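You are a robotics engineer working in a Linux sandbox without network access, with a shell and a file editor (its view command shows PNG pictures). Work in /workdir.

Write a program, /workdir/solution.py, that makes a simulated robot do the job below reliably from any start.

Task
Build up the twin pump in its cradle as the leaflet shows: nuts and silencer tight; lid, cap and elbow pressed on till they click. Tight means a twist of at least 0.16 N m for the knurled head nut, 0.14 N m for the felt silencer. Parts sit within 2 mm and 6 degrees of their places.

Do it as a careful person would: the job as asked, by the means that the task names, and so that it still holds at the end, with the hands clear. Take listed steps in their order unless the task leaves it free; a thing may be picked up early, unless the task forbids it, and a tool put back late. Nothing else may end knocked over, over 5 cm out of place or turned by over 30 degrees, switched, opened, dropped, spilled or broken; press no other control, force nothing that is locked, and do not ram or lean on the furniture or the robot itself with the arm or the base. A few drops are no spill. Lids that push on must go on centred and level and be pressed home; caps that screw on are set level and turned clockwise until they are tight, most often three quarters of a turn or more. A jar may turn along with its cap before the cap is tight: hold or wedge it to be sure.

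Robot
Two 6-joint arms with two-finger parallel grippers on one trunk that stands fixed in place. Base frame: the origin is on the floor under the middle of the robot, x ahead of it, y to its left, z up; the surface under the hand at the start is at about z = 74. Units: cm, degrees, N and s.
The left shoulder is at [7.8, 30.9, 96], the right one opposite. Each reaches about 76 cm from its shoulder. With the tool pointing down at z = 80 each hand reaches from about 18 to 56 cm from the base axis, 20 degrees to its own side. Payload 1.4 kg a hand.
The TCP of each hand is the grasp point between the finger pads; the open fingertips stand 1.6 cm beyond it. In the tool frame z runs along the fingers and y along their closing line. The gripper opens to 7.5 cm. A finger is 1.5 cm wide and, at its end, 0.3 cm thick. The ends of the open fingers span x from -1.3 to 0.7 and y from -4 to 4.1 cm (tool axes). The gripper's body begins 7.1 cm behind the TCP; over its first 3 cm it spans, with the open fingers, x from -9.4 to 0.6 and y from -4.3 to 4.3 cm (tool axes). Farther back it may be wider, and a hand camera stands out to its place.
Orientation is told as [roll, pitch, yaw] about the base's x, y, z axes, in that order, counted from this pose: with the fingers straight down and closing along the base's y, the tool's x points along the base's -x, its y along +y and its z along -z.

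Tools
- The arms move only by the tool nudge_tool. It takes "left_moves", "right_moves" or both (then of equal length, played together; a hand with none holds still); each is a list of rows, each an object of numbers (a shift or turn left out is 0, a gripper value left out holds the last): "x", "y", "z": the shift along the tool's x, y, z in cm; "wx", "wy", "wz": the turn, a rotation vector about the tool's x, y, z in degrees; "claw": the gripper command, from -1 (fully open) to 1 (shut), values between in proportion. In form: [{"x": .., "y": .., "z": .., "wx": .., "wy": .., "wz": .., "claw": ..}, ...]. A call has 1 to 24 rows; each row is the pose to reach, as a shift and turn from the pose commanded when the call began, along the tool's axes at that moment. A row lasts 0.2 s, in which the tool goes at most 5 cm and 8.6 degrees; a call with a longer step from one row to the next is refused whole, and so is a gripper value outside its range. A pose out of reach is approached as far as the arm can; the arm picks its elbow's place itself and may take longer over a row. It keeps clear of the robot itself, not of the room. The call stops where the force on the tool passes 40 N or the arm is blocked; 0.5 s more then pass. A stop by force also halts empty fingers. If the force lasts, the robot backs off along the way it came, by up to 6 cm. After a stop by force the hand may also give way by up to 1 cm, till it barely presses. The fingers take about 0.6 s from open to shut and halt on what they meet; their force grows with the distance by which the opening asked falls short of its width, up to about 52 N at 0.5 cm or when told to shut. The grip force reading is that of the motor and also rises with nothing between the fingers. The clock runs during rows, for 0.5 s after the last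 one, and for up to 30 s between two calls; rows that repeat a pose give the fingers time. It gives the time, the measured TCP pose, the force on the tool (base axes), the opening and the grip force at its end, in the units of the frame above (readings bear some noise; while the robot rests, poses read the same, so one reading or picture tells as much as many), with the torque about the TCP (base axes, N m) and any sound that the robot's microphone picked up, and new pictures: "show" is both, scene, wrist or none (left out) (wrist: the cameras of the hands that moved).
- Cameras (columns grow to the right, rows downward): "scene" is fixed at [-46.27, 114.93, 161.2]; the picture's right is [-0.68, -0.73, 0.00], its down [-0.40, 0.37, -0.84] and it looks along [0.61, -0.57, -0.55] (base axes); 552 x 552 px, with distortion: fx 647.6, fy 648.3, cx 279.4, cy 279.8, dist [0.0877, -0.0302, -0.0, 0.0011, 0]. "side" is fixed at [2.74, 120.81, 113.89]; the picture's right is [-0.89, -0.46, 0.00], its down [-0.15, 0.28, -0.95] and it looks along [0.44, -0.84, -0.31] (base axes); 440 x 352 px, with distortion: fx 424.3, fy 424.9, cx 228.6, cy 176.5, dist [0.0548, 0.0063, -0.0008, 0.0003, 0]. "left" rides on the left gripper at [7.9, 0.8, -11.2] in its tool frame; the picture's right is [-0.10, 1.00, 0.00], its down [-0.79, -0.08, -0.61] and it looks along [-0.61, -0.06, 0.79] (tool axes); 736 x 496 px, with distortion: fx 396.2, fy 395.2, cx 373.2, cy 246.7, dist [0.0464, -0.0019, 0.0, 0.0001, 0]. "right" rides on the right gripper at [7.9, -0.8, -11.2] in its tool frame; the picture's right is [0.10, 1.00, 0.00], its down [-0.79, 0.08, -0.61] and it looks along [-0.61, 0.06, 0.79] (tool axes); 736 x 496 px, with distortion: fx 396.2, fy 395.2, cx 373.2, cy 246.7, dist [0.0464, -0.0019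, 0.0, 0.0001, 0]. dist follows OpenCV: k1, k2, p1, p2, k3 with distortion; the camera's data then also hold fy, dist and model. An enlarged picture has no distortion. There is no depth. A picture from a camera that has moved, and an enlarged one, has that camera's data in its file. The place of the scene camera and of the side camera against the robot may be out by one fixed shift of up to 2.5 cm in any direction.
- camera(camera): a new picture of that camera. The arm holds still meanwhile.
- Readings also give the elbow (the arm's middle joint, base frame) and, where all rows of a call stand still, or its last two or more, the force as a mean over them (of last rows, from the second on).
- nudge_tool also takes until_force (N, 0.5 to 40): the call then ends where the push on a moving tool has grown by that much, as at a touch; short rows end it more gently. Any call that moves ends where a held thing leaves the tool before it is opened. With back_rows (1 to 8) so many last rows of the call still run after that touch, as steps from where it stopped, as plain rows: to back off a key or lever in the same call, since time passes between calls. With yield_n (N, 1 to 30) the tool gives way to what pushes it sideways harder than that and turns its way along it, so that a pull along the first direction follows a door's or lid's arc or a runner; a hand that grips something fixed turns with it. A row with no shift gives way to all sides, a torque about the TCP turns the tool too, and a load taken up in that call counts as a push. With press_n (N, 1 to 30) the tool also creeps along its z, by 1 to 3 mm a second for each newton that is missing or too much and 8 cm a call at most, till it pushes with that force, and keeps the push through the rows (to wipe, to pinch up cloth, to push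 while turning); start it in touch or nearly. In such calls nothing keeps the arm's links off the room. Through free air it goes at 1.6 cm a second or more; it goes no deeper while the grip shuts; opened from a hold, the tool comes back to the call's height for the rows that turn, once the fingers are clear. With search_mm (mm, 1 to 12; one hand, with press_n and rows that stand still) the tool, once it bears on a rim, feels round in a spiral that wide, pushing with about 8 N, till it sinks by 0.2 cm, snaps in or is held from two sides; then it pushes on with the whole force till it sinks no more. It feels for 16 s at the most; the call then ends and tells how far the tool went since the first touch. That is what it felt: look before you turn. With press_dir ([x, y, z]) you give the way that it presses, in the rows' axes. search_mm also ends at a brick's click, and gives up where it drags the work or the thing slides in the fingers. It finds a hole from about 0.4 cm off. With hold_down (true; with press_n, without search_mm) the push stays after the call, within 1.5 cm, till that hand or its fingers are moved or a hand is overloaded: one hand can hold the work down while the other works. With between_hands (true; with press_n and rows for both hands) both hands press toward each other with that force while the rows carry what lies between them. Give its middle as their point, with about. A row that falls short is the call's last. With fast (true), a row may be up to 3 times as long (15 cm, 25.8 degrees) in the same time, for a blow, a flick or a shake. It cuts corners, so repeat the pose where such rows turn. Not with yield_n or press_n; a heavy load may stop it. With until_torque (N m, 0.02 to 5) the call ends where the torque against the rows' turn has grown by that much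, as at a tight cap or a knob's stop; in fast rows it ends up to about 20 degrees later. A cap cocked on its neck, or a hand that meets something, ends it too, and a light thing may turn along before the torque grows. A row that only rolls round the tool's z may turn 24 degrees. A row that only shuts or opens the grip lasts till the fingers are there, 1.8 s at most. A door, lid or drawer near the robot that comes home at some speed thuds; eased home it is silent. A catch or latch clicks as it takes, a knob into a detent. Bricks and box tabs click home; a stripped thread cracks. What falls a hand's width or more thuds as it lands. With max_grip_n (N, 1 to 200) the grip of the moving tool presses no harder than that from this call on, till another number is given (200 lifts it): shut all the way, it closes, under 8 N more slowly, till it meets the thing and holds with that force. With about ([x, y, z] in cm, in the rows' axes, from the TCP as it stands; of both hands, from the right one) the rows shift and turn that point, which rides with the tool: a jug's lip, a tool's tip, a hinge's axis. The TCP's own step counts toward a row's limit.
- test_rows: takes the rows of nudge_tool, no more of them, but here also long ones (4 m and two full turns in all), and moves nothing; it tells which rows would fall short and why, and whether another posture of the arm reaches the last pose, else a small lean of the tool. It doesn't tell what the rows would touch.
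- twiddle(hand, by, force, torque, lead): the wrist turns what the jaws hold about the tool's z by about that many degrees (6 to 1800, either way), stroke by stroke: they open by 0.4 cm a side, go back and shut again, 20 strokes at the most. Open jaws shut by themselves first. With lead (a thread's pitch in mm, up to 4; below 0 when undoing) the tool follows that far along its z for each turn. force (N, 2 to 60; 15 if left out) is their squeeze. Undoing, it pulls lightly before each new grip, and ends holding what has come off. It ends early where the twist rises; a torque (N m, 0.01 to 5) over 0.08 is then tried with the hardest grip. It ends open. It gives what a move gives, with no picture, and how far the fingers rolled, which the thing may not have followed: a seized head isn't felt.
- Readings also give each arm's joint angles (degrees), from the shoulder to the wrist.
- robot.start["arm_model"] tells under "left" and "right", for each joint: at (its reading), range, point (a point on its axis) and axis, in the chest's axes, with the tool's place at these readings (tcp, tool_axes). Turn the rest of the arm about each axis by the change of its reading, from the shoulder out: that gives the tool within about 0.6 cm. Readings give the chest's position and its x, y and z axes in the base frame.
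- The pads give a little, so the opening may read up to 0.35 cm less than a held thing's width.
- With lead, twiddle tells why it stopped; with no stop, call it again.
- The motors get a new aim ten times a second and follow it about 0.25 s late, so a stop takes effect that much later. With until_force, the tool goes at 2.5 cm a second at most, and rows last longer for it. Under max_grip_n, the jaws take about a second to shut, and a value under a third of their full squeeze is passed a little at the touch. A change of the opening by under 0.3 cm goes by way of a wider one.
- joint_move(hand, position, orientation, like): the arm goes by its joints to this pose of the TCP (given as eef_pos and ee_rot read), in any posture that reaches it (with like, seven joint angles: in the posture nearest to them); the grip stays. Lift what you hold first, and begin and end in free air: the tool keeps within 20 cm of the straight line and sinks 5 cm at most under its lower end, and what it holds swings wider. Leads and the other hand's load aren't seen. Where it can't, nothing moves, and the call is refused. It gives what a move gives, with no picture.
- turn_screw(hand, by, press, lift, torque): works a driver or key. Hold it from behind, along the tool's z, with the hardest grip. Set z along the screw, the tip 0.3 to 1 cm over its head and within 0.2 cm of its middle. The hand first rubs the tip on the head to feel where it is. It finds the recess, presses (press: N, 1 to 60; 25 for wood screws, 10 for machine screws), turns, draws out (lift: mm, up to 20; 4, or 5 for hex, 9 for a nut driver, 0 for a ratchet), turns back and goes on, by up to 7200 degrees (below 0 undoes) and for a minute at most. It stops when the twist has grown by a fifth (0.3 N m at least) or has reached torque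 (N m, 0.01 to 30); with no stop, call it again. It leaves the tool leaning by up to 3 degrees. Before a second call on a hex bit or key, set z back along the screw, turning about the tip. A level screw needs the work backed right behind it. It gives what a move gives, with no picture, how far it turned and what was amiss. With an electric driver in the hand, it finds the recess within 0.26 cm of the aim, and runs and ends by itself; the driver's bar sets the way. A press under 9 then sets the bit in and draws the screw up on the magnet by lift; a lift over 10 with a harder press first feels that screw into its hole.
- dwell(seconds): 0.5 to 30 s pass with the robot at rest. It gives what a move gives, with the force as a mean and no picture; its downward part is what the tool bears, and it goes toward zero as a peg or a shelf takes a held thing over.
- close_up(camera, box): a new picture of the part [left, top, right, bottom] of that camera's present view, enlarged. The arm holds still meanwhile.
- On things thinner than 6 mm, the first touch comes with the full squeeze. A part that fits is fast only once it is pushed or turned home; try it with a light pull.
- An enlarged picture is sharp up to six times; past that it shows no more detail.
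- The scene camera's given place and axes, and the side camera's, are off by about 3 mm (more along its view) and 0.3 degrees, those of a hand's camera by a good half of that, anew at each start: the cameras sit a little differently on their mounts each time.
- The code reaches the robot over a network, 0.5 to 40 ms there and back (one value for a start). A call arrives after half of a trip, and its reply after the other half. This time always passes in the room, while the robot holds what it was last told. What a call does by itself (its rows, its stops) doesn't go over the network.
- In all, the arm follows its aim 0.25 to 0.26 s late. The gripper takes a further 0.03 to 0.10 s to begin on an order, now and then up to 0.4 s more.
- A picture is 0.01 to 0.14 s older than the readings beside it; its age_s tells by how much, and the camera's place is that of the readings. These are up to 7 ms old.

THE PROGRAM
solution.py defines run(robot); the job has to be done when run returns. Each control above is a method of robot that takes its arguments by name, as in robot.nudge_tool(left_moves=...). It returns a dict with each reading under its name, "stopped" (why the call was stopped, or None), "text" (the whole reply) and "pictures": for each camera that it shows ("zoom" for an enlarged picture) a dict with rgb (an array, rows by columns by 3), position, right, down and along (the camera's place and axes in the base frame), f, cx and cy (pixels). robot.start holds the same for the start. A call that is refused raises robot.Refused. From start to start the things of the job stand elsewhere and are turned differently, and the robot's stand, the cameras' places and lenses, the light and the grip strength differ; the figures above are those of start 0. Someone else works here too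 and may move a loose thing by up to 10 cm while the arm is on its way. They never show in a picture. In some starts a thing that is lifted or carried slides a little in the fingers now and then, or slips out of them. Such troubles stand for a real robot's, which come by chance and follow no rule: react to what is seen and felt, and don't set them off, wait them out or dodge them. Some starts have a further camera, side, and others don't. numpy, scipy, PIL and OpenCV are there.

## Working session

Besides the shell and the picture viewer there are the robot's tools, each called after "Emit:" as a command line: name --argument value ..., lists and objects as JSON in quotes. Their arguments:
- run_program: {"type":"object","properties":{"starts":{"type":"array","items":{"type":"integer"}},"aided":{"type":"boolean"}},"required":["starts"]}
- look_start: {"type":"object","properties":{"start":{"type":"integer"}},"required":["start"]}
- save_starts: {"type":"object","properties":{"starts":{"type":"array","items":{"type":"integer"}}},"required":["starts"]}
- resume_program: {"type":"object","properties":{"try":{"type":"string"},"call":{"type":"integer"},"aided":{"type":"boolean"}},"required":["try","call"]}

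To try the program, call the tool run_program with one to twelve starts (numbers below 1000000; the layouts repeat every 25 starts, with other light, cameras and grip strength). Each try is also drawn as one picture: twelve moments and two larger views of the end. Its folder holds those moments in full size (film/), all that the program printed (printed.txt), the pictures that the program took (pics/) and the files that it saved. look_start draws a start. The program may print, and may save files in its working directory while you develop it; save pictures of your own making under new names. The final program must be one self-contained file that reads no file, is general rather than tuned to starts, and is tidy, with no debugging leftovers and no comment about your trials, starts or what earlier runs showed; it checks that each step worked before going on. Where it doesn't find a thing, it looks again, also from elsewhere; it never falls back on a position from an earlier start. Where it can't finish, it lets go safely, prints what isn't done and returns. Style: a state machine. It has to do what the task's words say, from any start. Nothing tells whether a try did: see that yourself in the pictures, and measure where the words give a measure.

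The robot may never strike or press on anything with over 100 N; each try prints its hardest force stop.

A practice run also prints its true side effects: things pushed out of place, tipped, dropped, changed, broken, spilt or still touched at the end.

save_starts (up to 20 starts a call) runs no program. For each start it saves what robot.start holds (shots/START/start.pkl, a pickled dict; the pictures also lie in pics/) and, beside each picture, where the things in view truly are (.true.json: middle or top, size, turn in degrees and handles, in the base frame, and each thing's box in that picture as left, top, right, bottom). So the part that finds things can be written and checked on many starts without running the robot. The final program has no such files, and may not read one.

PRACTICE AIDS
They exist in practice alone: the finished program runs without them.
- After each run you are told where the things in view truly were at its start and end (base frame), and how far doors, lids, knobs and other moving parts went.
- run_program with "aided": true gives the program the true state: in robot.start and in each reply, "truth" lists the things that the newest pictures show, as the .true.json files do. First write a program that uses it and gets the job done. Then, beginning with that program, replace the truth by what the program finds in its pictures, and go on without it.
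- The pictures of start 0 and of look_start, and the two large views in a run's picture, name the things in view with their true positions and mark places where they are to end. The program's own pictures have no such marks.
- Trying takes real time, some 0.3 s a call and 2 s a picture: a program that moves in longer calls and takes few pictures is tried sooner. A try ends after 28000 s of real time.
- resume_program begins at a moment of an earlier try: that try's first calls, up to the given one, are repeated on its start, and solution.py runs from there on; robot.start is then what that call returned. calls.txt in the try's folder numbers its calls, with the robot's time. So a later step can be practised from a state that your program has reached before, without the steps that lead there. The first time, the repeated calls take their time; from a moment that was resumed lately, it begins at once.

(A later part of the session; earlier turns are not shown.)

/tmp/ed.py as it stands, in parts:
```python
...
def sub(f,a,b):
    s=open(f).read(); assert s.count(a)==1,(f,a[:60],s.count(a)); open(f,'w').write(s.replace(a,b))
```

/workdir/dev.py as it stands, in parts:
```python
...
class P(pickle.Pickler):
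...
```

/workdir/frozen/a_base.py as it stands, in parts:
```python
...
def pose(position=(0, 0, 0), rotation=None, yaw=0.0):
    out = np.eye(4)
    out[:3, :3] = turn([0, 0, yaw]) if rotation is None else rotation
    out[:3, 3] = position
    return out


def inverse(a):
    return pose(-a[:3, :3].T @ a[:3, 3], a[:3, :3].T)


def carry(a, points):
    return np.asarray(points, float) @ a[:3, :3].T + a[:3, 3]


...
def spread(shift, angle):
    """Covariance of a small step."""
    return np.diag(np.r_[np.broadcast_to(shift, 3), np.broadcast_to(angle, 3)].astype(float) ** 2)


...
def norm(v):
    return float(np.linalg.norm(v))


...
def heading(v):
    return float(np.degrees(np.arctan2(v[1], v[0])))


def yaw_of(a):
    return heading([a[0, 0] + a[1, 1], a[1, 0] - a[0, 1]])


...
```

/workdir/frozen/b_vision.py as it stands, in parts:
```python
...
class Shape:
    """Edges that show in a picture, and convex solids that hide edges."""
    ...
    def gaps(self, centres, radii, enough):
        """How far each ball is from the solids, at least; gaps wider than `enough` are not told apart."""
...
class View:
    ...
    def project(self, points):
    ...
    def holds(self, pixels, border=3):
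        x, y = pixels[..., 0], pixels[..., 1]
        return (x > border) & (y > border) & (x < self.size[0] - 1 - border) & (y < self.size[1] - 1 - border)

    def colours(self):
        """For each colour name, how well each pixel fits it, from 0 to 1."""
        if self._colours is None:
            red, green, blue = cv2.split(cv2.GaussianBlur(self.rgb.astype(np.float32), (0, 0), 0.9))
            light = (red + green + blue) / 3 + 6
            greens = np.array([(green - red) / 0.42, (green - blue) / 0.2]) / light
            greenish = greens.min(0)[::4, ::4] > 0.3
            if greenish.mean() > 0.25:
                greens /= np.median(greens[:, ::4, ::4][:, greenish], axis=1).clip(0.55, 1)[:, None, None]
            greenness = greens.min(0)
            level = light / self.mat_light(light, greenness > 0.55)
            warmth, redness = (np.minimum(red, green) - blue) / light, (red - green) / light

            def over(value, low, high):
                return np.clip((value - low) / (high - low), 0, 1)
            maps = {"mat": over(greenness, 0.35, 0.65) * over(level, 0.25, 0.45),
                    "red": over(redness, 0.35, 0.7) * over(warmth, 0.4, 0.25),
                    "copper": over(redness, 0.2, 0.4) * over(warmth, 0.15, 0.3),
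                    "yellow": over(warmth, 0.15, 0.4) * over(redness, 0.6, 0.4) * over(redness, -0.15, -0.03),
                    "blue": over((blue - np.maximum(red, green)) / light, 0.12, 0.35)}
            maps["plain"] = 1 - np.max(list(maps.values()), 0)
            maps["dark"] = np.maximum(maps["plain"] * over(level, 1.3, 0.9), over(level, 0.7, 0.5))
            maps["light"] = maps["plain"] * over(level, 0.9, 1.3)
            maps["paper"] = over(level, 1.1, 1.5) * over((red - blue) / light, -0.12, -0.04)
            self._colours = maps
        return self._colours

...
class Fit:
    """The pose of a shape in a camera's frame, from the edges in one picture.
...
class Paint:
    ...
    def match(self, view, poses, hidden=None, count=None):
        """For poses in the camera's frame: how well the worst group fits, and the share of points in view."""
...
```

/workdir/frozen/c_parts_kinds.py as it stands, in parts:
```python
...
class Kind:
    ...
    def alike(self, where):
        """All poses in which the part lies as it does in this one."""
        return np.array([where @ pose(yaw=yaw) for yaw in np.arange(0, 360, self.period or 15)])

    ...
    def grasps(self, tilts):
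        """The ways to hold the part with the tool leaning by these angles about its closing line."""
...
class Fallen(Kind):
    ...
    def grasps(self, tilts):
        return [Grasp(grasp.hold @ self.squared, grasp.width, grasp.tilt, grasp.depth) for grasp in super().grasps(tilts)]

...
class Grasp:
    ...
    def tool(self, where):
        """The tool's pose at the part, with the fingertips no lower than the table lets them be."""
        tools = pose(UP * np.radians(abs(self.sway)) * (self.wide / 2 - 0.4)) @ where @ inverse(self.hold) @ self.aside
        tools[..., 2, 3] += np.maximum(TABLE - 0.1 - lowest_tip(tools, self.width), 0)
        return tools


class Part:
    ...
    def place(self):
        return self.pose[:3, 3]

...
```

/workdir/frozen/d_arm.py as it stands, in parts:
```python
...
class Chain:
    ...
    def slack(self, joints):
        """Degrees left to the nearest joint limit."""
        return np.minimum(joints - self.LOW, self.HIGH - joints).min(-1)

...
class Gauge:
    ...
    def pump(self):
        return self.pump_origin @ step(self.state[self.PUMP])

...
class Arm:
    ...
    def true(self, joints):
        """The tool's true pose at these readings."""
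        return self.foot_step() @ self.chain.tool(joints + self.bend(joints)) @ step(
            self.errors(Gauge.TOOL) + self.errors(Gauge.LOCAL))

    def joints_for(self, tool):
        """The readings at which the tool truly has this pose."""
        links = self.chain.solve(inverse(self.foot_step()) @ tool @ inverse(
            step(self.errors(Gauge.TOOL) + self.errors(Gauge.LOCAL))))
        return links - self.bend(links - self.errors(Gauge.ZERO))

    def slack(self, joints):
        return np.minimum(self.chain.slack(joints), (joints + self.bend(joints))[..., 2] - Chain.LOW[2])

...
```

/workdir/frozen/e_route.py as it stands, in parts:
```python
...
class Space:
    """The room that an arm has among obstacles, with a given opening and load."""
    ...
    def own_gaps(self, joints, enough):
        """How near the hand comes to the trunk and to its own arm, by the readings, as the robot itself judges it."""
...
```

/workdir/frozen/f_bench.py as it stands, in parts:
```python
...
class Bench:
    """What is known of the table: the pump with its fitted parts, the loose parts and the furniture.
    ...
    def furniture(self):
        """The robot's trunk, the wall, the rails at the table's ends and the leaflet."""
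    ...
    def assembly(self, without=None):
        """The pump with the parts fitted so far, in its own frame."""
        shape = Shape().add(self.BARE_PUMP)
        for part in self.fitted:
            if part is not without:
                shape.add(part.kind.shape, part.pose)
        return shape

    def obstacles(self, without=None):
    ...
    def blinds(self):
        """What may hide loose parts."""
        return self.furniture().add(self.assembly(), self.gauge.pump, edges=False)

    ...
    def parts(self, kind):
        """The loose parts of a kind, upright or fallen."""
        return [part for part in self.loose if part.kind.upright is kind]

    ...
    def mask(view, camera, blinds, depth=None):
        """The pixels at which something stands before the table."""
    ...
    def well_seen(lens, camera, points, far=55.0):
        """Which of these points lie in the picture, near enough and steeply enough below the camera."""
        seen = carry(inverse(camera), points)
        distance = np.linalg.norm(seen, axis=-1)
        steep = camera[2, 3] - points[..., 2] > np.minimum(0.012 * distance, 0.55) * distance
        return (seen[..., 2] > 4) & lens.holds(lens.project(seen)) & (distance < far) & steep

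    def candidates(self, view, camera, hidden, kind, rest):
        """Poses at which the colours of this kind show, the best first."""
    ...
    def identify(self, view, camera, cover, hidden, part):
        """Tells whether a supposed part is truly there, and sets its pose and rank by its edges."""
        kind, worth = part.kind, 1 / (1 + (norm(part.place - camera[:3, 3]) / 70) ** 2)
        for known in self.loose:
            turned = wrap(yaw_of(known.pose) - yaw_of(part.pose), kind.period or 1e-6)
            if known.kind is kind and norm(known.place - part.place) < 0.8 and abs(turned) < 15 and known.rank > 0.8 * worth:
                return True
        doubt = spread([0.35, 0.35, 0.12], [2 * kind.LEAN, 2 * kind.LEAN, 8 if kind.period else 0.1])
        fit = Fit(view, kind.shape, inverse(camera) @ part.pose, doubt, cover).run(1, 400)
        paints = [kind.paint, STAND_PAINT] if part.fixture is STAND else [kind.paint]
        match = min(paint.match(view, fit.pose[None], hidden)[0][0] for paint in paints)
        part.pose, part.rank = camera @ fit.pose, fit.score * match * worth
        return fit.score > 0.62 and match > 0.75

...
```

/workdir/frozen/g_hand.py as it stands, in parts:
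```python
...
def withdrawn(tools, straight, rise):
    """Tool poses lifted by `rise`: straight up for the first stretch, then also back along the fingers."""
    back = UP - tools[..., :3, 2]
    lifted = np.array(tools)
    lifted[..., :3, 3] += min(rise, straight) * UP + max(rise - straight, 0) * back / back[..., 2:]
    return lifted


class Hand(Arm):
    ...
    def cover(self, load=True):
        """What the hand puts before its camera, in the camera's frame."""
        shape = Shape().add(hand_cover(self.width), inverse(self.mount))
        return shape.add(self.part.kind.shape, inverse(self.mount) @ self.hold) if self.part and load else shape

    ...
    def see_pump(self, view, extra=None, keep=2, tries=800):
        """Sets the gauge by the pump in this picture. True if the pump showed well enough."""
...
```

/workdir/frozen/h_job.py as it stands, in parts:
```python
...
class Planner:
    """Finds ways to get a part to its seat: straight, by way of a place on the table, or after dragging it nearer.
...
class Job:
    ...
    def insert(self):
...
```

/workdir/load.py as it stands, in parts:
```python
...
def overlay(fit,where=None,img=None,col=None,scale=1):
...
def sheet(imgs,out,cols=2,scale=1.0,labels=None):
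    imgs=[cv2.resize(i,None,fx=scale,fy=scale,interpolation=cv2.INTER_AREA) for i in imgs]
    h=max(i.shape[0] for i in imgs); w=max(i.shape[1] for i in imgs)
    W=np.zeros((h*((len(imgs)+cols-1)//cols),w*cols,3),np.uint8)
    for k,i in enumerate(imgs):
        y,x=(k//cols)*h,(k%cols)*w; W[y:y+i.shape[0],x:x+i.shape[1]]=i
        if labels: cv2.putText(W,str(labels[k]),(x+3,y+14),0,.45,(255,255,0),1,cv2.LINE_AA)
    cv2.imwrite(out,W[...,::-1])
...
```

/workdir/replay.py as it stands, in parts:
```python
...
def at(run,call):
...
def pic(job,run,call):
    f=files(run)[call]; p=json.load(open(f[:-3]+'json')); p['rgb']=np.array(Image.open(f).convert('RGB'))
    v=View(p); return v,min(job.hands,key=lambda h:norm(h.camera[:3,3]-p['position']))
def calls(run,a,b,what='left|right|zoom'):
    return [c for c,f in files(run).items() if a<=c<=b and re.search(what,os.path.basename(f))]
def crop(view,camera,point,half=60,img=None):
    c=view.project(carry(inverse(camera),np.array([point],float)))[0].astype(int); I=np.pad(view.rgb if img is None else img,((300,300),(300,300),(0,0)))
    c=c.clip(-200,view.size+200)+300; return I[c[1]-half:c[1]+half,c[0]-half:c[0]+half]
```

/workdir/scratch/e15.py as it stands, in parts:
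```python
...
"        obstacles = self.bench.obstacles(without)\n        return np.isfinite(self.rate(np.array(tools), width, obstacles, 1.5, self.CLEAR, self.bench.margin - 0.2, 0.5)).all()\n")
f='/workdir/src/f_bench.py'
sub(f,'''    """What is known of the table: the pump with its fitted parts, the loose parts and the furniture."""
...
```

```bash
cd /workdir && cat dev.py replay.py && cat tools/freeze.sh tools/build.sh tools/st.sh tools/lg.sh && cat scratch/offline.py && cat scratch/dry.py && ls scratch
```

```text
"""dev wrapper: logs, checkpoints, overlays. solution.py = `from dev import *` + settings while developing"""
from load import *
import load, traceback, io
class Tap:
    def __init__(s,robot,count=0): s.r=robot; s.start=robot.start; s.Refused=robot.Refused; s.n=count; s.t=robot.start['time_s']; s.texts=open('texts.txt','w'); s.truth=None
    def __getattr__(s,name):
        def f(**kw):
            try: o=getattr(s.r,name)(**kw)
            finally: s.n+=1
            s.t=o.get('time_s',s.t); s.truth=o.get('truth') or s.truth
            if name not in('camera','close_up'): s.texts.write('#%d %s %s\n%s\n'%(s.n,name,{k:(len(v) if 'moves' in k else v) for k,v in kw.items()},o['text'])); s.texts.flush()
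            return o
        return f
TAP=[None]; LOG=[None]
def log(*a):
    LOG[0].write('%4d %6.1f '%(TAP[0].n,TAP[0].t)+' '.join(np.array2string(x,precision=2,suppress_small=True,max_line_width=200) if isinstance(x,np.ndarray) else '%.2f'%x if isinstance(x,float) else str(x) for x in a)+'\n'); LOG[0].flush()
class P(pickle.Pickler):
    def persistent_id(s,o):
        if isinstance(o,Tap): return 'robot'
        if isinstance(o,Kind): return 'kind:'+o.name+('' if o is o.upright else ':%d'%o.upright.fallen.index(o))
        if o is load.HOLDER: return 'HOLDER'
        if o is load.STAND: return 'STAND'
class U(pickle.Unpickler):
    def persistent_load(s,i):
        if not i.startswith('kind'): return TAP[0] if i=='robot' else getattr(load,i)
        w=i.split(':'); k=[k for k in KINDS if k.name==w[1]][0]
        return k.fallen[int(w[2])] if len(w)>2 else k
def form(k): return k.name+('' if k is k.upright else '~%d'%k.upright.fallen.index(k))
def wrapm(cls,name,after):
    old=getattr(cls,name)
    def new(s,*a,**k):
        r=old(s,*a,**k); after(s,r,*a,**k); return r
    setattr(cls,name,new)
NAMES={id(f.shape):form(f) for k in KINDS for f in [k]+k.fallen}; QUIET=[0]
def fit_log(f,r,*a,**k):
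    if QUIET[0] or not TAP[0]: return
    n=NAMES.get(id(f.shape),'pump' if len(f.shape.solids)>5 else 'other'); log('   fit',n,f.score,f.count,f.offset)
    os.makedirs('ov',exist_ok=True); cv2.imwrite('ov/%04d_%s.jpg'%(TAP[0].n,n.replace(' ','_')),overlay(f)[...,::-1],[1,85])
wrapm(Fit,'run',fit_log)
_scan=Bench.scan
def scan(s,*a):
    QUIET[0]=1
    try: _scan(s,*a)
    finally: QUIET[0]=0
    if TAP[0]: log('   scan',len(s.loose),'sure',sum(p.belief>1 for p in s.loose),[(form(p.kind),p.place[:2].round().tolist()) for p in s.loose if (p.belief<2 or p.kind is not p.kind.upright) and TAP[0].n>80][:3])
Bench.scan=scan
wrapm(Arm,'settle',lambda s,r,goal,point=(0,0,0),*a,**k: log('   settle',r,s.miss(goal,point)))
wrapm(Arm,'grip',lambda s,r,w,*a,**k: log('   grip',float(w),'->',s.width,s.reply[s.side+'_finger_force']))
def rel(s):
    if s.part is None: return (s.tool@[0,0,1.5,1])[:3]
    T=inverse(s.gauge.pump)@s.tool@s.hold; return np.r_[T[:3,3],turn_of(T@pose(yaw=-yaw_of(T)))[:2],yaw_of(T)]
wrapm(Hand,'sink',lambda s,r,d,*a: log('   sink',float(d),float(r),rel(s),s.force,s.clicks))
wrapm(Arm,'bear',lambda s,r,f,*a: log('   bear',f,rel(s),s.force,s.clicks))
def st(h,tag):
    r=h.reply; T=inverse(h.gauge.pump)@h.tool
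    lag=h.aim-h.joints-h.sag; J=h.rates(h.TIPS); Jm=np.r_[J[:3]*np.degrees(1)/100,J[3:]]
    W=np.linalg.solve(Jm.T,lag*h.STIFFNESS)
    log(tag,(T@[0,0,1.5,1])[:3],'yaw %.1f'%(yaw_of(T@pose(rotation=DOWNWARD))),'lag',lag,'W',W[[0,1,2,5]],'tq %.2f'%r[h.side+'_ft_torque'][2],'F',h.force,'w %.2f'%h.width,(r['stopped'] or '')[:60],r['text'].partition('heard:')[2][:20].split('\n')[0])
wrapm(Hand,'swing',lambda s,r,*a,**k: st(s,'   swing'))
wrapm(Hand,'see_hold',lambda s,r,*a: log('   hold',step_of(inverse(s.grasp.hold)@s.hold)))
_creep=Arm.creep
def creep(s,goal,point,scales,*a,**k):
    m=s.miss(goal,point); ch=s.best_change(m,point,scales); j=s.joints.copy(); a0=s.aim.copy(); _creep(s,goal,point,scales,*a,**k)
    with open('creep.txt','a') as f: f.write(json.dumps([TAP[0].n,s.side]+[x.round(3).tolist() for x in (m,ch,j,a0,s.aim,s.joints,s.miss(goal,point))])+'\n')
Arm.creep=creep
wrapm(Hand,'see_part',lambda s,r,p,d: log('   see',r,p.place,yaw_of(p.pose),'tips',carry(s.tool,s.TIPS)) if d==0.5 or not r else None)
wrapm(Hand,'see_seated',lambda s,r,p,*a: log('   seated',r,p.place,tilt_of(p.pose)))
wrapm(Arm,'regain',lambda s,r: log('   regain',s.astray,s.aim-s.joints))
def describe(job):
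    p=job.plan
    if job.state=='approach' and p: return '%s %s at %s tilt %s cost %.1f -> %s'%(p.hand.side,form(p.part.kind),p.part.place[:2].round(1),p.grasp.tilt if p.grasp else '',p.cost,'seat' if p.then=='bring' else 'drag %s dip %.1f'%(p.target[:2].round(1),p.grasp.depth) if p.then=='drag' else p.target[:2,3].round(1))
    return ''
class Bug(Exception): pass
def log_truth(job):
    T=TAP[0].truth; T=T.get('things',T) if isinstance(T,dict) else T
    if T: json.dump(T,open('ck/%d.truth.json'%TAP[0].n,'w'),default=lambda x:np.asarray(x).tolist())
def retest(job,plan):
    log('RETEST'); keep=job.plan; job.plan=plan; job.bench.fitted.remove(plan.part)
    try: job.screw(); job.fitter.see_seated(plan.part)
    except Trouble as t: log('RETEST failed',t); job.fitter.back_off()
    job.bench.fitted.append(plan.part); job.plan=keep; log('RETEST end')
RETEST=[False]
def dev_run(robot,resume=None,setup=None,until=None):
    """resume=(try folder, call)"""
    TAP[0]=Tap(robot,resume[1] if resume else 0); LOG[0]=open('log.txt','w'); os.makedirs('ck',exist_ok=True)
    if resume:
        job=U(open('/workdir/runs/%s/ck/%d.pkl'%resume,'rb')).load()
    else: job=Job(TAP[0])
    if setup: setup(job)
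    return dev_loop(job,robot,until)
def dev_loop(job,robot,until=None):
    t0=time.process_time(); nuts=[]
    while job.state:
        for h in job.hands: h.lens._slopes=h.lens._distances=h.lens._colours=None; h.lens.rgb=None; h.reply={k:v for k,v in h.reply.items() if k!='pictures'}
        P(open('ck/%d.pkl'%TAP[0].n,'wb')).dump(job)
        if until and until(job) or os.path.exists('/workdir/STOP') or os.path.exists('STOP'): break
        log(job.state.upper(),job.steps[0].kind.name if job.steps else '',describe(job),'cpu %.0f'%(time.process_time()-t0))
        n=len(job.bench.fitted)
        job.mishaps=(Trouble,robot.Refused,Bug)
        try: job.advance()
        except Exception:
            traceback.print_exc(limit=-3); log(traceback.format_exc()); job.troubles+=3; job.broken_off=job.state; job.state='recover' if job.troubles<=8 and job.state!='give_up' else None
        if job.state in('recover','give_up'): log('TROUBLE',job.broken_off)
        if len(job.bench.fitted)>n: p=job.bench.fitted[-1]; log('FITTED',p.kind.name,np.r_[p.place,turn_of(p.pose@pose(yaw=-yaw_of(p.pose)))[:2],yaw_of(p.pose)]); log_truth(job)
        if len(job.bench.fitted)>n and p.kind is NUT:
            nuts.append(job.plan)
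            if RETEST[0] and len(nuts)%2==0: retest(job,nuts[-2])
    print('fitted',len(job.bench.fitted),'pump',job.bench.gauge.pump[:3,3] if job.bench.leaflets is not None else '')
    return job
def knock(job,kind,by=-30):
    """dev only: lays a part over without telling the bench"""
    P=Planner(job.bench,job.fitter,job.step); B=job.bench
    for part in B.parts(kind):
        ob=B.obstacles(part); best=None
        for h in job.hands:
            for g in kind.grasps([35,25,15]):
                c,w=h.pick_costs(kind,g,part.level[None],ob)
                if np.isfinite(c[0]):
                    t=shifted(g.tool(w[0]),1.0*UP); t2=t@pose(rotation=turn([0,-by,0])); t2b=t@pose(rotation=turn([0,by,0]))
                    t2=max((t2,t2b),key=lambda t:-t[2,2])
                    c=c[0]+h.rate(t2[None],g.wide,ob,1.5,6,0.1)[0]+job.hands[0].random.uniform(0,2)
                    if np.isfinite(c) and (best is None or c<best[0]): best=c,h,g,w[0],t2
        if best: break
    if not best: log('KNOCK impossible',kind.name); return False
    c,h,g,w,t2=best; part.pose=w; log('KNOCK',kind.name,part.place)
    try:
        job.use(h).travel(h.joints_for(withdrawn(g.tool(part.level),1.5,Hand.CLEAR)),g.wide); h.look_around(job.needed); h.see_part(part,0.6)
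        old=part.pose; h.pick(part,g)
        h.slide(shifted(t2,5*UP),2.0); low=carry(t2@h.hold,kind.hull)[:,2].min(); h.slide(shifted(t2,max(TABLE+0.5-low,TABLE+0.6-lowest_tip(t2))*UP),1.0)
        h.grip(g.wide,3); h.part=None; h.leave(1.5,9); part.pose=old; B.loose.append(part); h.zoom(carry(old,kind.hull)+np.sign(kind.hull-.1)*4); return True
    except Trouble as t:
        log('KNOCK failed',t); h.grip(g.wide); h.part=None; h.back_off(); return False
def pick_only(job,robot,kind,rounds=1):
    """dev only: handles a kind up to the point of insertion, then sets it down"""
    first=[s for s in job.steps if s.kind is kind][0]; job.steps.remove(first); job.steps.insert(0,first)
    for k in range(rounds):
        job.moves=job.troubles=0; job.failed=[]; job.state='choose'
        dev_loop(job,robot,lambda j: j.moves>9 or j.troubles>3 or j.state=='insert')
        log('END',kind.name,job.state); ok=job.state=='insert'; print('END',kind.name,job.state)
        if any(h.part for h in job.hands):
            try: job.set_down()
            except Trouble as t: log('set_down failed',t); return False
        if not ok: return False
    return True
"""offline: job=at(run,call) -> state of last checkpoint with the joints of that call; view,hand=pic(job,run,call)"""
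from dev import *
import re, dev
from PIL import Image
import __main__
class Refused(Exception): pass
__main__.Refused=Refused
def folder(run): return glob.glob('/workdir/runs/%s'%run)[0]
def at(run,call):
    d=folder(run); n=max(k for k in (int(os.path.basename(f)[:-4]) for f in glob.glob(d+'/ck/*.pkl')) if k<=call)
    job=U(open('%s/ck/%d.pkl'%(d,n),'rb')).load(); last=None
    for b in open(d+'/texts.txt').read().split('\n#'):
        k=int(re.match(r'#?(\d+)',b).group(1))
        if k>call: break
        if k>n: last=b
    if last:
        for h in job.hands:
            g=lambda name: json.loads(re.search(r'%s_%s: (.*)'%(h.side,name),last).group(1))
            try:
                j=h.joints.copy(); h.take({h.side+'_'+k:g(k) for k in('eef_pos','ee_rot','width','wrist_force')})
                if np.abs(h.joints-j).max()>0.2: h.aim=h.joints.copy()
            except AttributeError: pass
    return job
def files(run):
    d=folder(run); cs=[int(l.split()[0]) for l in open(d+'/calls.txt') if re.search('camera|close_up',l)]
    return dict(zip(cs,sorted((f for f in glob.glob(d+'/pics/*.png') if '/000_' not in f),key=lambda f:int(os.path.basename(f).split('_')[0]))))
def pic(job,run,call):
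    f=files(run)[call]; p=json.load(open(f[:-3]+'json')); p['rgb']=np.array(Image.open(f).convert('RGB'))
    v=View(p); return v,min(job.hands,key=lambda h:norm(h.camera[:3,3]-p['position']))
def calls(run,a,b,what='left|right|zoom'):
    return [c for c,f in files(run).items() if a<=c<=b and re.search(what,os.path.basename(f))]
def crop(view,camera,point,half=60,img=None):
    c=view.project(carry(inverse(camera),np.array([point],float)))[0].astype(int); I=np.pad(view.rgb if img is None else img,((300,300),(300,300),(0,0)))
    c=c.clip(-200,view.size+200)+300; return I[c[1]-half:c[1]+half,c[0]-half:c[0]+half]
#!/bin/bash
# freezes src for a dev batch and writes the dev stub
cd /workdir; rm -rf frozen STOP; cp -r src frozen
cat > solution.py <<'P'
import os, sys
sys.path[:0] = ['/workdir/scratch', '/workdir']
os.environ['SRC'] = '/workdir/frozen'
from dev import *


def run(robot):
    dev_run(robot)
P
#!/bin/sh
# builds the self-contained program into $1 (default solution.py)
cd /workdir
./py - "$@" <<'PY'
import glob,sys,re
parts=[open(f).read().strip('\n') for f in sorted(glob.glob('/workdir/src/*.py'))]
text='\n\n\n'.join(parts)+'\n'
text=re.sub(r'\n{4,}','\n\n\n',text)
out=sys.argv[1] if len(sys.argv)>1 else 'solution.py'
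compile(text,out,'exec'); open(out,'w').write(text); print(out,len(text.split('\n')),'lines')
PY
#!/bin/bash
# st.sh RUN a b [regex]: log lines between calls a and b (default: states only)
awk -v a=$2 -v b=$3 '$1>=a && $1<=b' /workdir/runs/$1/log.txt | grep -E "${4:-^ *[0-9]+ +[0-9.]+ [A-Z]}" | cut -c1-${W:-140}
#!/bin/bash
# short view of a run's log: lg.sh RUN [from [to]]
R=$(ls -d /workdir/runs/$1* | head -1); cat $R/printed.txt
awk -v a=${2:-0} -v b=${3:-99999} '$1>=a && $1<=b' $R/log.txt | grep -vE "settle True|   grip|   fit (cap|lid|slee|valve|reed|gask|black|silv|nut|elb|sil|pipe)[a-z ]* (0\.[89]|1\.0)|fit pump 0\.[89]|CHOOSE|RELEASE|CHECK" | sed -E 's/ +/ /g; s/cpu [0-9]+//; s/^ ?([0-9]+) [0-9.]+ /\1 /; s/\[ /[/g' | cut -c1-260
"""offline Job with true layout; no robot"""
from load import *
from room import truth,centre
class Fake:
    class Refused(Exception): pass
    def __init__(s,st): s.start=pickle.load(open('/workdir/shots/%d/start.pkl'%st,'rb'))
NM={'sleeve':SLEEVE,'plate':PLATE,'reed':REED,'gasket':GASKET,'black':BLACK_HEAD,'silver':SILVER_HEAD,'pipe':PIPE,'capacitor':CAPACITOR,'nut':NUT,'silencer':SILENCER}
def make_job(st):
    job=Job(Fake(st)); b=job.bench; C=centre(st)
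    b.gauge.state[:]=0
    b.place_pump(pose(C)); v=View(job.robot.start['pictures']['scene'])
    f=b.find_pump(v,v.stated); b.note_leaflet(v,b.gauge.pump@inverse(f.pose),Shape())
    for t in truth(st):
        k=[v for n,v in NM.items() if n in t['name']][0]
        rest={GASKET:1.7,PIPE:0.3}.get(k,0.0)
        b.loose.append(Part(k,pose([*t['centre'][:2],TABLE+rest],yaw=t['yaw']+90+180*(k is SILVER_HEAD)),rest))
    for p in b.loose: p.belief=4
    b.note_fixtures(); job.fitter=job.hands[0 if C[1]>0 else 1]
    for h in job.hands:
        sg=h.chain.sign; h.joints=h.joints_for(pose([22,-52*sg,102],leaning(-50*sg,5))); h.aim=h.joints.copy()
    return job
if __name__=='__main__':
  for st in map(int,sys.argv[1:]):
    job=make_job(st); out=[]; t0=time.process_time(); worst=0
    while job.steps:
        k=job.step.kind; seat=job.step.seat
        for rnd in range(6):
            parts=[p for p in job.bench.loose if p.kind is k]
            if not parts: break
            t1=time.process_time(); P=Planner(job.bench,job.fitter,job.step)
            if not P.ends[k]: out.append('NOSEAT '+k.name); break
            pl=P.plan(); worst=max(worst,time.process_time()-t1)
            if pl is None or rnd==5:
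                part=parts[0]; r=[np.hypot(*(part.place-h.chain.foot)[:2]) for h in job.hands]; h=job.hands[np.argmin(r)]
                out.append('FAIL:%s(%.0f,%.0f r%.0f yaw%.0f)'%(k.name,*(part.place-job.bench.gauge.pump[:3,3])[:2],min(r),wrap(yaw_of(part.pose)-heading(part.place-h.chain.foot),180)))
                job.bench.loose.remove(part); break
            if pl.then=='bring': job.bench.loose.remove(pl.part); break
            out.append('%s:%s%s%d'%(pl.then[0],k.name[:3],pl.hand.side[0].upper(),pl.grasp.tilt))
            if pl.then=="drag": out[-1]+="(r%.0f,%.0f,d%.1f c%.0f)"%(np.hypot(*(pl.part.place-pl.hand.chain.foot)[:2]),norm(pl.target),pl.grasp.depth,pl.cost); pl.part.pose=shifted(pl.part.pose,pl.target)
            else: pl.part.pose,pl.part.rest=pl.target,0.0
        job.bench.fitted.append(Part(k,seat)); job.steps.pop(0)
    print(st,job.bench.gauge.pump[:2,3].round(),' '.join(out),'%.0fs/%.0f'%(time.process_time()-t0,worst),flush=True)
"""kinematic dry run of the whole job: no pictures, ideal contacts"""
from offline import *
import offline, traceback
class Dry(Fake):
    def __init__(s,st):
        Fake.__init__(s,st); s.t=0; s.n=0; s.job=None; s.w={'left':7.5,'right':7.5}; s.tq=0.1
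    def reply(s):
        o={'stopped':None,'text':'','time_s':s.t}
        for h in s.job.hands:
            T=s.cmd[h.side]; o[h.side+'_eef_pos']=T[:3,3]; o[h.side+'_ee_rot']=Rotation.from_matrix(T[:3,:3]@DOWNWARD).as_euler('xyz',degrees=True)
            o[h.side+'_width']=s.w[h.side]; o[h.side+'_wrist_force']=[0,0,0]; o[h.side+'_ft_torque']=[0,0,s.tq]; o[h.side+'_joint angles']=[0]*7
        return o
    def nudge_tool(s,**k):
        side='left' if 'left_moves' in k else 'right'; rows=k[side+'_moves']; T0=s.cmd[side]; last=np.eye(4); h=[h for h in s.job.hands if h.side==side][0]
        if not 1<=len(rows)<=24: raise s.Refused('rows')
        for r in rows:
            P=step(np.array([r[c] for c in('x','y','z','wx','wy','wz')])); d=step_of(inverse(last)@P); f=3 if k.get('fast') else 1; last=P
            if norm(d[:3])>5*f or norm(d[3:])>8.6*f: raise s.Refused('long row')
            if 'claw' in r: s.w[side]=(1-r['claw'])*3.75 or s.job.plan.grasp.width-0.15
            q=h.chain.solve(T0@P)
            if h.chain.slack(q)<-2.1: print('  LIMIT',s.job.state,q)
            if s.job.state not in('take','drag','insert','start_thread','screw','release','stage','stand_up','set_down'):
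                g=Space(h,h.obstacles(),s.w[side]).gaps(q[None],1.0,2.0)[0]
                if g<0.1: print('  TIGHT',s.job.state,s.job.step.kind.name,round(g,2))
        s.cmd[side]=T0@last; s.t+=.5+.2*len(rows); s.n+=1
        return s.reply()
    def joint_move(s,**k): return s.reply()
offline.Fake=Dry
Arm.FRICTION=Arm.FRICTION*1e-3; Arm.PLAY=Arm.PLAY*0; Arm.STIFFNESS=Arm.STIFFNESS*1e3
Hand.picture=Hand.zoom=Hand.look_around=lambda *a:None
Hand.see_part=Hand.see_pump=lambda *a:True
Hand.see_hold=lambda s,v:s.feel_hold()
def seated(s,part,*a):
    if part.kind.fastening=='screw' and a: part.pose=shifted(part.pose,-.2*UP); s.robot.tq=0.6 if (part.pose-s.robot.job.plan.target)[2,3]<0.1 else 0.1
    return True
Hand.see_seated=seated
def enter(s,seat,depth,limit):
    s.glide(shifted(s.gauge.pump@seat,UP*(s.part.kind.lead-.4)*(s.part.kind.fastening=='screw'))@inverse(s.hold)); s.clicks+=1; s.robot.tq=0.1
Hand.enter=enter; Hand.touch_down=lambda s,g:s.glide(g)
def extra(job,st):
    rng=np.random.default_rng(st+SEED); b=job.bench
    for k in(LID,CAP,ELBOW,SILENCER,NUT,NUT,NUT,NUT,REED,REED,SLEEVE,SLEEVE,PLATE,PLATE,CAPACITOR,GASKET,GASKET):
        if k in job.lacking():
            grid,free=b.floor(1.0); P=grid[free]; P=P[(np.hypot(P[:,0]-6,abs(P[:,1])-30)<(60 if k is not SILENCER else 55))&(P[:,0]>23)]
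            P=P[b.obstacles().gaps(P+UP,k.radius,4)>3.5]
            b.loose.append(Part(k,pose(P[rng.integers(len(P))],yaw=rng.uniform(0,360))))
SEED=int(os.environ.get('SEED',0))
if __name__=='__main__':
  for st in map(int,sys.argv[1:]):
    job=make_job(st); r=job.robot; r.job=job; r.cmd={h.side:h.chain.tool(h.aim) for h in job.hands}; extra(job,st); t0=time.process_time()
    job.state='choose'; job.search=lambda *a:None; [setattr(p,'belief',4) for p in job.bench.loose]; job.mishaps=(Trouble,r.Refused); keep=None
    try:
        while job.state:
            keep=[(p.kind.name,(p.place-job.bench.gauge.pump[:3,3])[:2].round(1),round(yaw_of(p.pose))) for p in job.bench.loose if job.steps and p.kind is job.step.kind] or keep
            job.advance()
    except Exception: traceback.print_exc()
    print('==',st,len(job.bench.fitted),keep if job.steps else '','calls',r.n,'t %.0f cpu %.0f'%(r.t,time.process_time()-t0),flush=True)
__pycache__
body.py
body2.py
bodyset.pkl
bug1.py
built.py
chk.py
collect.py
det.py
dims.py
dims2.py
dry.py
e1.py
e2.py
e3.py
e4.py
em1.py
em2.py
em3.py
em_1.pkl
em_17.pkl
em_2.pkl
em_4.pkl
far.py
far2.py
fr1.py
hand1.py
hid.py
kfit.py
lay.py
m.png
mc_fall.py
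nutx.py
offline.py
others.py
rakex.py
room.py
room2.py
s6.py
s6b.py
s6c.py
src_A
src_B
stiff.py
survey.py
t1.py
t160.py
unl.py
v1.py
```

```bash
cd /workdir && cat load.py && cat > scratch/l1.py <<'E'
from replay import *
run='032_start158'
for c in (43,69,87,188,194,221):
    job=at(run,c); v,h=pic(job,run,c); h.see_pump(v)
    cam=h.camera; P=np.array([55.6,-25.1,75.08])
    px=v.project(carry(inverse(cam),P[None]))[0].astype(int)
    rgb=cv2.GaussianBlur(v.rgb.astype(np.float32),(0,0),.9)[px[1],px[0]]; L=rgb.mean()+6
    hidden=job.bench.mask(v,cam,job.bench.blinds().add(h.cover(),cam))
    poses=job.bench.candidates(v,cam,hidden,LID,0.0)
    poses=poses[np.linalg.norm(poses[:,:2,3]-P[:2],axis=1)<4]
    s=''
    if len(poses):
        doubt = spread([0.35, 0.35, 0.12], [.5,.5, 8])
        fit=Fit(v,LID.shape,inverse(cam)@poses[0],doubt,h.cover()).run(1,400); s=(fit.score,fit.count,LID.paint.match(v,fit.pose[None],hidden))
    print(c,px,rgb.round(),'warm %.2f red %.2f'%((min(rgb[:2])-rgb[2])/L,(rgb[0]-rgb[1])/L),'yellow',v.colours()['yellow'][px[1],px[0]],'hid',hidden[px[1],px[0]],'well',Bench.well_seen(v,cam,P[None]),len(poses),s)
E
./py scratch/l1.py
```

```text
"""dev: loads src modules into one namespace"""
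import glob,os,pickle,sys,time,json
for _f in sorted(glob.glob(os.environ.get('SRC','/workdir/src')+'/*.py')):
    exec(compile(open(_f).read(),_f,'exec'),globals())
def overlay(fit,where=None,img=None,col=None,scale=1):
    where=fit.pose if where is None else where
    img=cv2.resize(fit.view.rgb,None,fx=scale,fy=scale,interpolation=cv2.INTER_CUBIC) if img is None else img
    P,T=fit.visible(where)
    if len(P):
        px,n,_=fit.linearise(where,P,T); pl,w=fit.view.peaks(px,n,5,fit.shape.contrast); ok=(w*np.exp(-.5*(pl/1.2)**2)).max(1)>0.25
        for p,o in zip(px,ok):
            cv2.circle(img,tuple(int(round(((v+.5)*scale-.5)*8)) for v in p),9,col or ((0,255,255) if o else (255,0,255)),-1,cv2.LINE_AA,3)
    return img
def sheet(imgs,out,cols=2,scale=1.0,labels=None):
    imgs=[cv2.resize(i,None,fx=scale,fy=scale,interpolation=cv2.INTER_AREA) for i in imgs]
    h=max(i.shape[0] for i in imgs); w=max(i.shape[1] for i in imgs)
    W=np.zeros((h*((len(imgs)+cols-1)//cols),w*cols,3),np.uint8)
    for k,i in enumerate(imgs):
        y,x=(k//cols)*h,(k%cols)*w; W[y:y+i.shape[0],x:x+i.shape[1]]=i
        if labels: cv2.putText(W,str(labels[k]),(x+3,y+14),0,.45,(255,255,0),1,cv2.LINE_AA)
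    cv2.imwrite(out,W[...,::-1])
np.set_printoptions(precision=2,suppress=True,linewidth=170)
43 [313 260] [131.  90.  12.] warm 0.93 red 0.49 yellow 0.56308013 hid False well [ True] 70 (0.5566880809295699, 105, (array([0.66]), array([0.92])))
69 [288 174] [139.  96.  15.] warm 0.90 red 0.48 yellow 0.60593456 hid False well [ True] 118 (0.6353208657218613, 94, (array([0.73]), array([0.78])))
87 [554 136] [134.  93.  15.] warm 0.90 red 0.48 yellow 0.59605867 hid False well [ True] 104 (0.594620240258814, 106, (array([0.81]), array([1.])))
188 [676 265] [112.  78.  17.] warm 0.80 red 0.46 yellow 0.6875181 hid False well [ True] 97 (0.48957223385726795, 98, (array([0.55]), array([0.75])))
194 [ 91 249] [139.  96.  16.] warm 0.89 red 0.48 yellow 0.6063355 hid False well [ True] 87 (0.5855653522846498, 106, (array([0.66]), array([1.])))
221 [466 226] [133. 105.  22.] warm 0.90 red 0.30 yellow 1.0 hid False well [ True] 373 (0.7911175387227174, 79, (array([1.]), array([0.58])))
```

```bash
cd /workdir; ls runs/032_start158 ; head -5 runs/032_start158/calls.txt; for d in runs/*; do echo -n "$d:$(ls $d/pics 2>/dev/null | wc -l):$(ls $d/ck 2>/dev/null| wc -l) "; done; cat > scratch/l2.py <<'E'
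from replay import *
run='032_start158'; ims=[]; lab=[]
for c in (43,69,87,188,194,221):
    job=at(run,c); v,h=pic(job,run,c); h.see_pump(v)
    cam=h.camera; P=np.array([55.6,-25.1,75.08])
    hidden=job.bench.mask(v,cam,job.bench.blinds().add(h.cover(),cam))
    poses=job.bench.candidates(v,cam,hidden,LID,0.0)
    poses=poses[np.linalg.norm(poses[:,:2,3]-P[:2],axis=1)<4]
    doubt = spread([0.35, 0.35, 0.12], [.5,.5, 8])
    for con in (7,3):
        LID.shape.contrast=con
        fit=Fit(v,LID.shape,inverse(cam)@poses[0],doubt,h.cover()).run(1,400)
        I=overlay(fit,scale=3); p=(v.project(carry(inverse(cam),P[None]))[0]*3).astype(int); I=np.pad(I,((200,200),(200,200),(0,0)))
        ims.append(I[p[1]+80:p[1]+320,p[0]+80:p[0]+320]); lab.append('%d c%d %.2f'%(c,con,fit.score))
sheet(ims,'tmp.png',4,1,lab)
E
./py scratch/l2.py
```

```text
calls.txt
ck
creep.txt
film
film.png
log.txt
ov
pics
printed.txt
solution.py
texts.txt
1 1.0 s nudge_tool
2 3.1 s nudge_tool
3 3.9 s joint_move
4 5.4 s nudge_tool
5 5.5 s camera
runs/003_start4:0:0 runs/005_start2:0:0 runs/006_start2:0:0 runs/007_start1:0:0 runs/007_start12:0:0 runs/007_start17:0:0 runs/007_start4:0:0 runs/008_start15:0:0 runs/009_start1:0:0 runs/009_start17:0:0 runs/009_start2:0:0 runs/009_start4:0:0 runs/010_start2:0:0 runs/010_start4:0:0 runs/011_start2:0:0 runs/011_start4:0:0 runs/012_start2:0:0 runs/012_start4:0:0 runs/013_start13:0:0 runs/013_start3:0:0 runs/013_start30:0:0 runs/013_start39:0:0 runs/013_start44:0:0 runs/013_start8:0:0 runs/014_start22:0:0 runs/015_start22:0:0 runs/016_start22:0:0 runs/017_start22:0:0 runs/018_start22:0:0 runs/019_start22:0:0 runs/020_start13:0:0 runs/020_start2:0:0 runs/020_start20:0:0 runs/020_start3:0:0 runs/020_start8:0:0 runs/021_start13:0:0 runs/021_start20:0:0 runs/021_start21:0:0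 runs/021_start3:0:0 runs/021_start6:0:0 runs/022_start2:0:0 runs/023_start13:0:0 runs/023_start17:0:0 runs/023_start3:0:0 runs/023_start6:0:0 runs/024_start2:0:0 runs/025_start16:0:0 runs/025_start17:0:0 runs/025_start2:0:0 runs/025_start6:0:0 runs/025_start8:0:0 runs/026_start13:0:0 runs/026_start16:0:0 runs/026_start17:0:0 runs/026_start2:0:0 runs/026_start6:0:0 runs/026_start8:0:0 runs/027_start102:0:0 runs/028_start100:0:0 runs/028_start101:0:0 runs/028_start103:0:0 runs/028_start105:0:0 runs/028_start106:0:0 runs/028_start109:0:0 runs/028_start113:0:0 runs/028_start114:0:0 runs/028_start118:0:0 runs/028_start119:0:0 runs/028_start122:0:0 runs/028_start124:0:0 runs/029_start127:0:0 runs/029_start129:0:0 runs/029_start132:0:0 runs/029_start133:0:0 runs/029_start135:0:0 runs/029_start136:0:0 runs/029_start137:0:0 runs/029_start140:0:0 runs/029_start141:0:0 runs/029_start145:0:0 runs/029_start146:0:0 runs/029_start148:0:0 runs/030_start0:0:0 runs/030_start12:0:0 runs/030_start3:0:0 runs/030_start5:0:0 runs/031_start150:0:0 runs/031_start152:0:0 runs/031_start153:0:0 runs/031_start158:0:0 runs/031_start159:0:0 runs/031_start160:0:0 runs/031_start164:0:0 runs/031_start165:0:0 runs/031_start167:0:0 runs/031_start170:0:0 runs/031_start171:0:0 runs/031_start173:0:0 runs/032_start153:94:15 runs/032_start158:176:27 runs/032_start160:76:10 runs/032_start165:80:6 runs/032_start170:124:15 runs/032_start173:108:23 
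```

View /workdir/tmp.png

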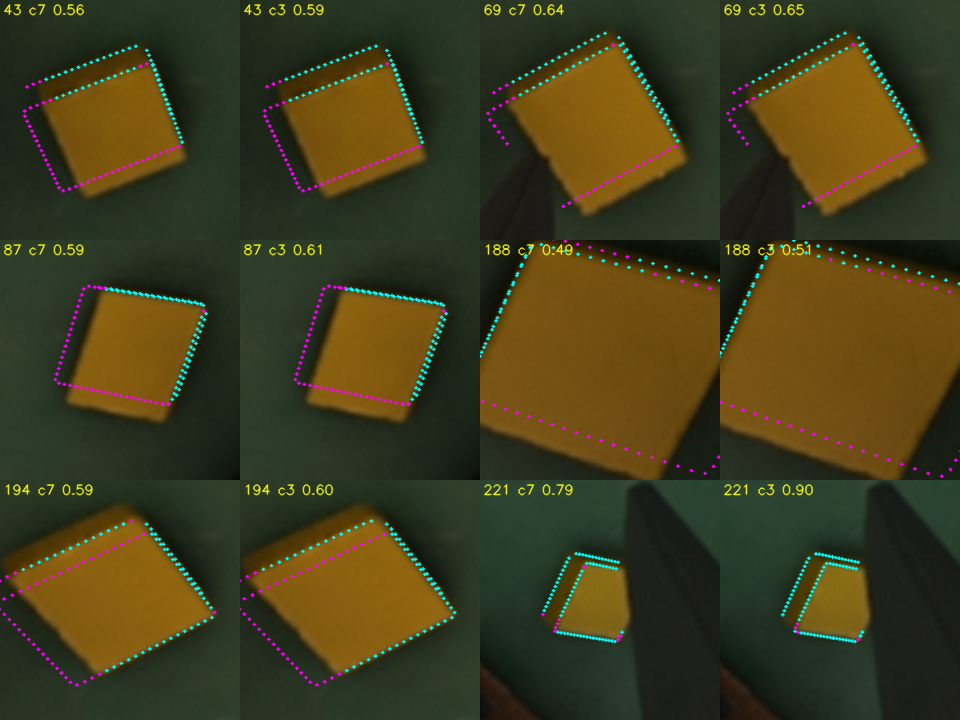

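```bash
cd /workdir && cat tools/ed.py && ./py - <<'E'
import sys; sys.path.insert(0,'tools')
from ed import sub
sub('src/b_vision.py','''                    "yellow": over(warmth, 0.15, 0.4) * over(redness, 0.6, 0.4) * over(redness, -0.15, -0.03),
''','''                    "yellow": golden * over(redness, -0.15, -0.03),
''')
sub('src/b_vision.py','''            maps = {"mat": over(greenness''','''            golden = over(warmth, 0.15, 0.4) * over(redness - 0.5 * np.maximum(warmth - 0.45, 0), 0.6, 0.4)
            maps = {"mat": over(greenness''')
sub('src/b_vision.py','''            maps["paper"] =''','''            maps["brass"] = golden * (1 - maps["mat"])
            maps["paper"] =''')
sub('src/f_bench.py','''        fit = Fit(view, kind.shape, inverse(camera) @ part.pose, doubt, cover).run(1, 400)
''','''        fit = max((Fit(view, kind.shape, inverse(camera) @ part.pose @ pose(yaw=yaw), doubt, cover).run(1, 400)
                   for yaw in ((0, 90) if kind is LID else (0,))), key=lambda fit: fit.rank)
''')
E
tools/st.sh 032_start165 0 9999 | tail -30; cat runs/032_start165/printed.txt; ls runs/032_start165/ck
```

```text
import re
def sub(f,a,b):
    s=open(f).read(); assert s.count(a)==1,(f,a[:60],s.count(a)); open(f,'w').write(s.replace(a,b))
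   0    0.0 PREPARE capacitor  cpu 0
  14   15.1 FIND_PUMP capacitor  cpu 0
  14   15.1 CALIBRATE capacitor  cpu 1
  28   49.0 SURVEY capacitor  cpu 3
  83  167.3 LOOSE [('lid', [28.2, -12.5], 70), ('cap', [33.4, 50.8], 0), ('silencer', [40.3, 47.9], 0), ('elbow', [33.3, 21.2], 82)]
  83  167.3 CHOOSE elbow  cpu 0
  83  167.3 TROUBLE choose
  83  167.3 RECOVER elbow  cpu 5
  87  177.2 CHOOSE elbow  cpu 5
  91  183.9 TROUBLE choose
  91  183.9 END elbow recover
fitted 0 pump [42.63 21.34 74.29]
choose: no elbow can be found and taken
choose: no elbow can be found and taken
fitted 0 pump [42.61 21.32 74.29]
END elbow recover
0.pkl
14.pkl
28.pkl
83.pkl
87.pkl
91.pkl
```

```bash
cd /workdir && cat > scratch/e165.py <<'E'
from replay import *
run='032_start165'; ims=[]; lab=[]
P=np.array([33.3,21.2,75.5])
for c in calls(run,15,91):
    job=at(run,c)
    if job.bench.leaflets is None: continue
    v,h=pic(job,run,c); s=carry(inverse(h.camera),P[None])
    if s[0,2]>3 and v.holds(v.project(s),40)[0] and norm(s)<45: ims.append(crop(v,h.camera,P,150)); lab.append(c)
sheet(ims[:9],'tmp.png',3,1,lab)
E
./py scratch/e165.py
```

```text
(no output)
```

View /workdir/tmp.png

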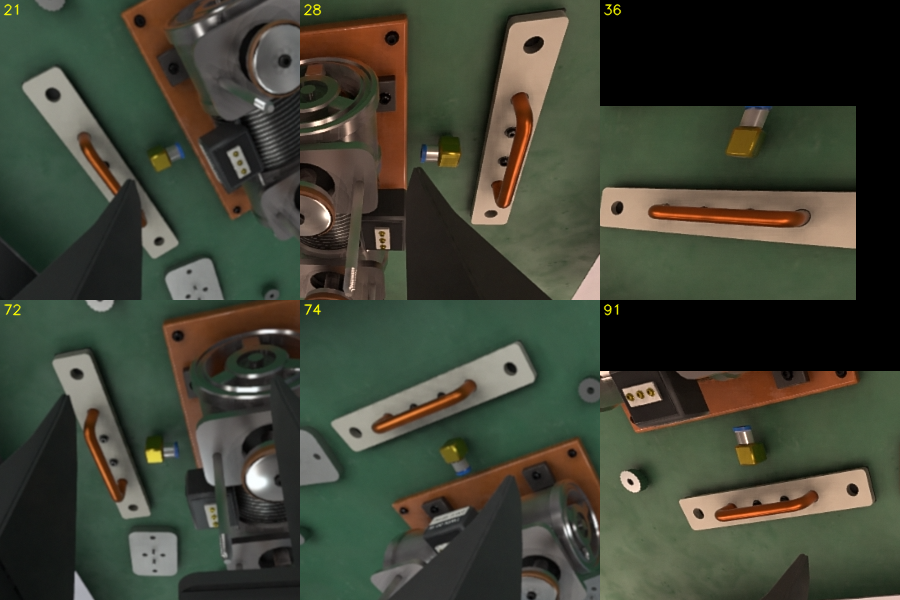

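```bash
cd /workdir && cat > scratch/why.py <<'E'
from replay import *
def why(job,part,grasps=None,top=14):
    B=job.bench; out=[]
    groups={'furn':B.furniture(),'pump':Shape().add(B.assembly(),B.gauge.pump,False),'fix':Shape()}
    for f,w in B.fixtures: groups['fix'].add(f,w,False)
    for p in B.loose:
        if p is not part and norm(p.place-part.place)<25: groups['%s%s'%(p.kind.name,p.place[:2].round())]=Shape().add(p.kind.shape,p.pose,False)
    for h in job.hands:
        for g in grasps or part.kind.grasps(Planner.TILTS):
            for w in part.kind.alike(part.level):
                t=g.tool(w); J=h.joints_for(np.array([withdrawn(t,1.5,z) for z in np.linspace(0,8.5,5)])); sl=h.slack(J)
                if sl.min()<-6: continue
                sp=Space(h,Shape(),g.wide); own=sp.own_gaps(J,1.2); T=h.true(J); C=sp.centres@T[:,:3,:3].transpose(0,2,1)+T[:,None,:3,3]
                res=[('own',own.min(),None)]
                for n,s in groups.items():
                    G=s.gaps(C,sp.radii,1.2); k=np.unravel_index(G.argmin(),G.shape); res.append((n,G.min(),(k[0],sp.centres[k[1]].round(1).tolist())))
                res.append(('table',(C[...,2]-sp.radii-TABLE+2*sp.low).min(),None))
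                res.append(('all',Space(h,B.obstacles(part),g.wide).gaps(J,1.2,2.0).min()+1e-3,None))
                res.sort(key=lambda r:r[1]); out.append((min(res[0][1],(sl.min()-2)*.3+.3),h.side,g.width,g.tilt,g.sway,round(heading(-t[:3,0])),sl.min().round(1),[(r[0],round(r[1],2),r[2]) for r in res[:2]]))
    out.sort(key=lambda o:-o[0])
    for o in out[:top]: print(*[round(x,2) if isinstance(x,float) else x for x in o[1:]])
if __name__=='__main__':
    job=at('032_start165',83); part=job.bench.parts(ELBOW)[0]; print(part.place-job.bench.gauge.pump[:3,3],yaw_of(part.pose))
    why(job,part)
E
./py scratch/why.py | sed 's/np.float64//g; s/np.int64//g'
```

```text
Traceback (most recent call last):
  File "/workdir/scratch/why.py", line 23, in <module>
    job=at('032_start165',83); part=job.bench.parts(ELBOW)[0]; print(part.place-job.bench.gauge.pump[:3,3],yaw_of(part.pose))
                                    ~~~~~~~~~~~~~~~~~~~~~~^^^
IndexError: list index out of range
```

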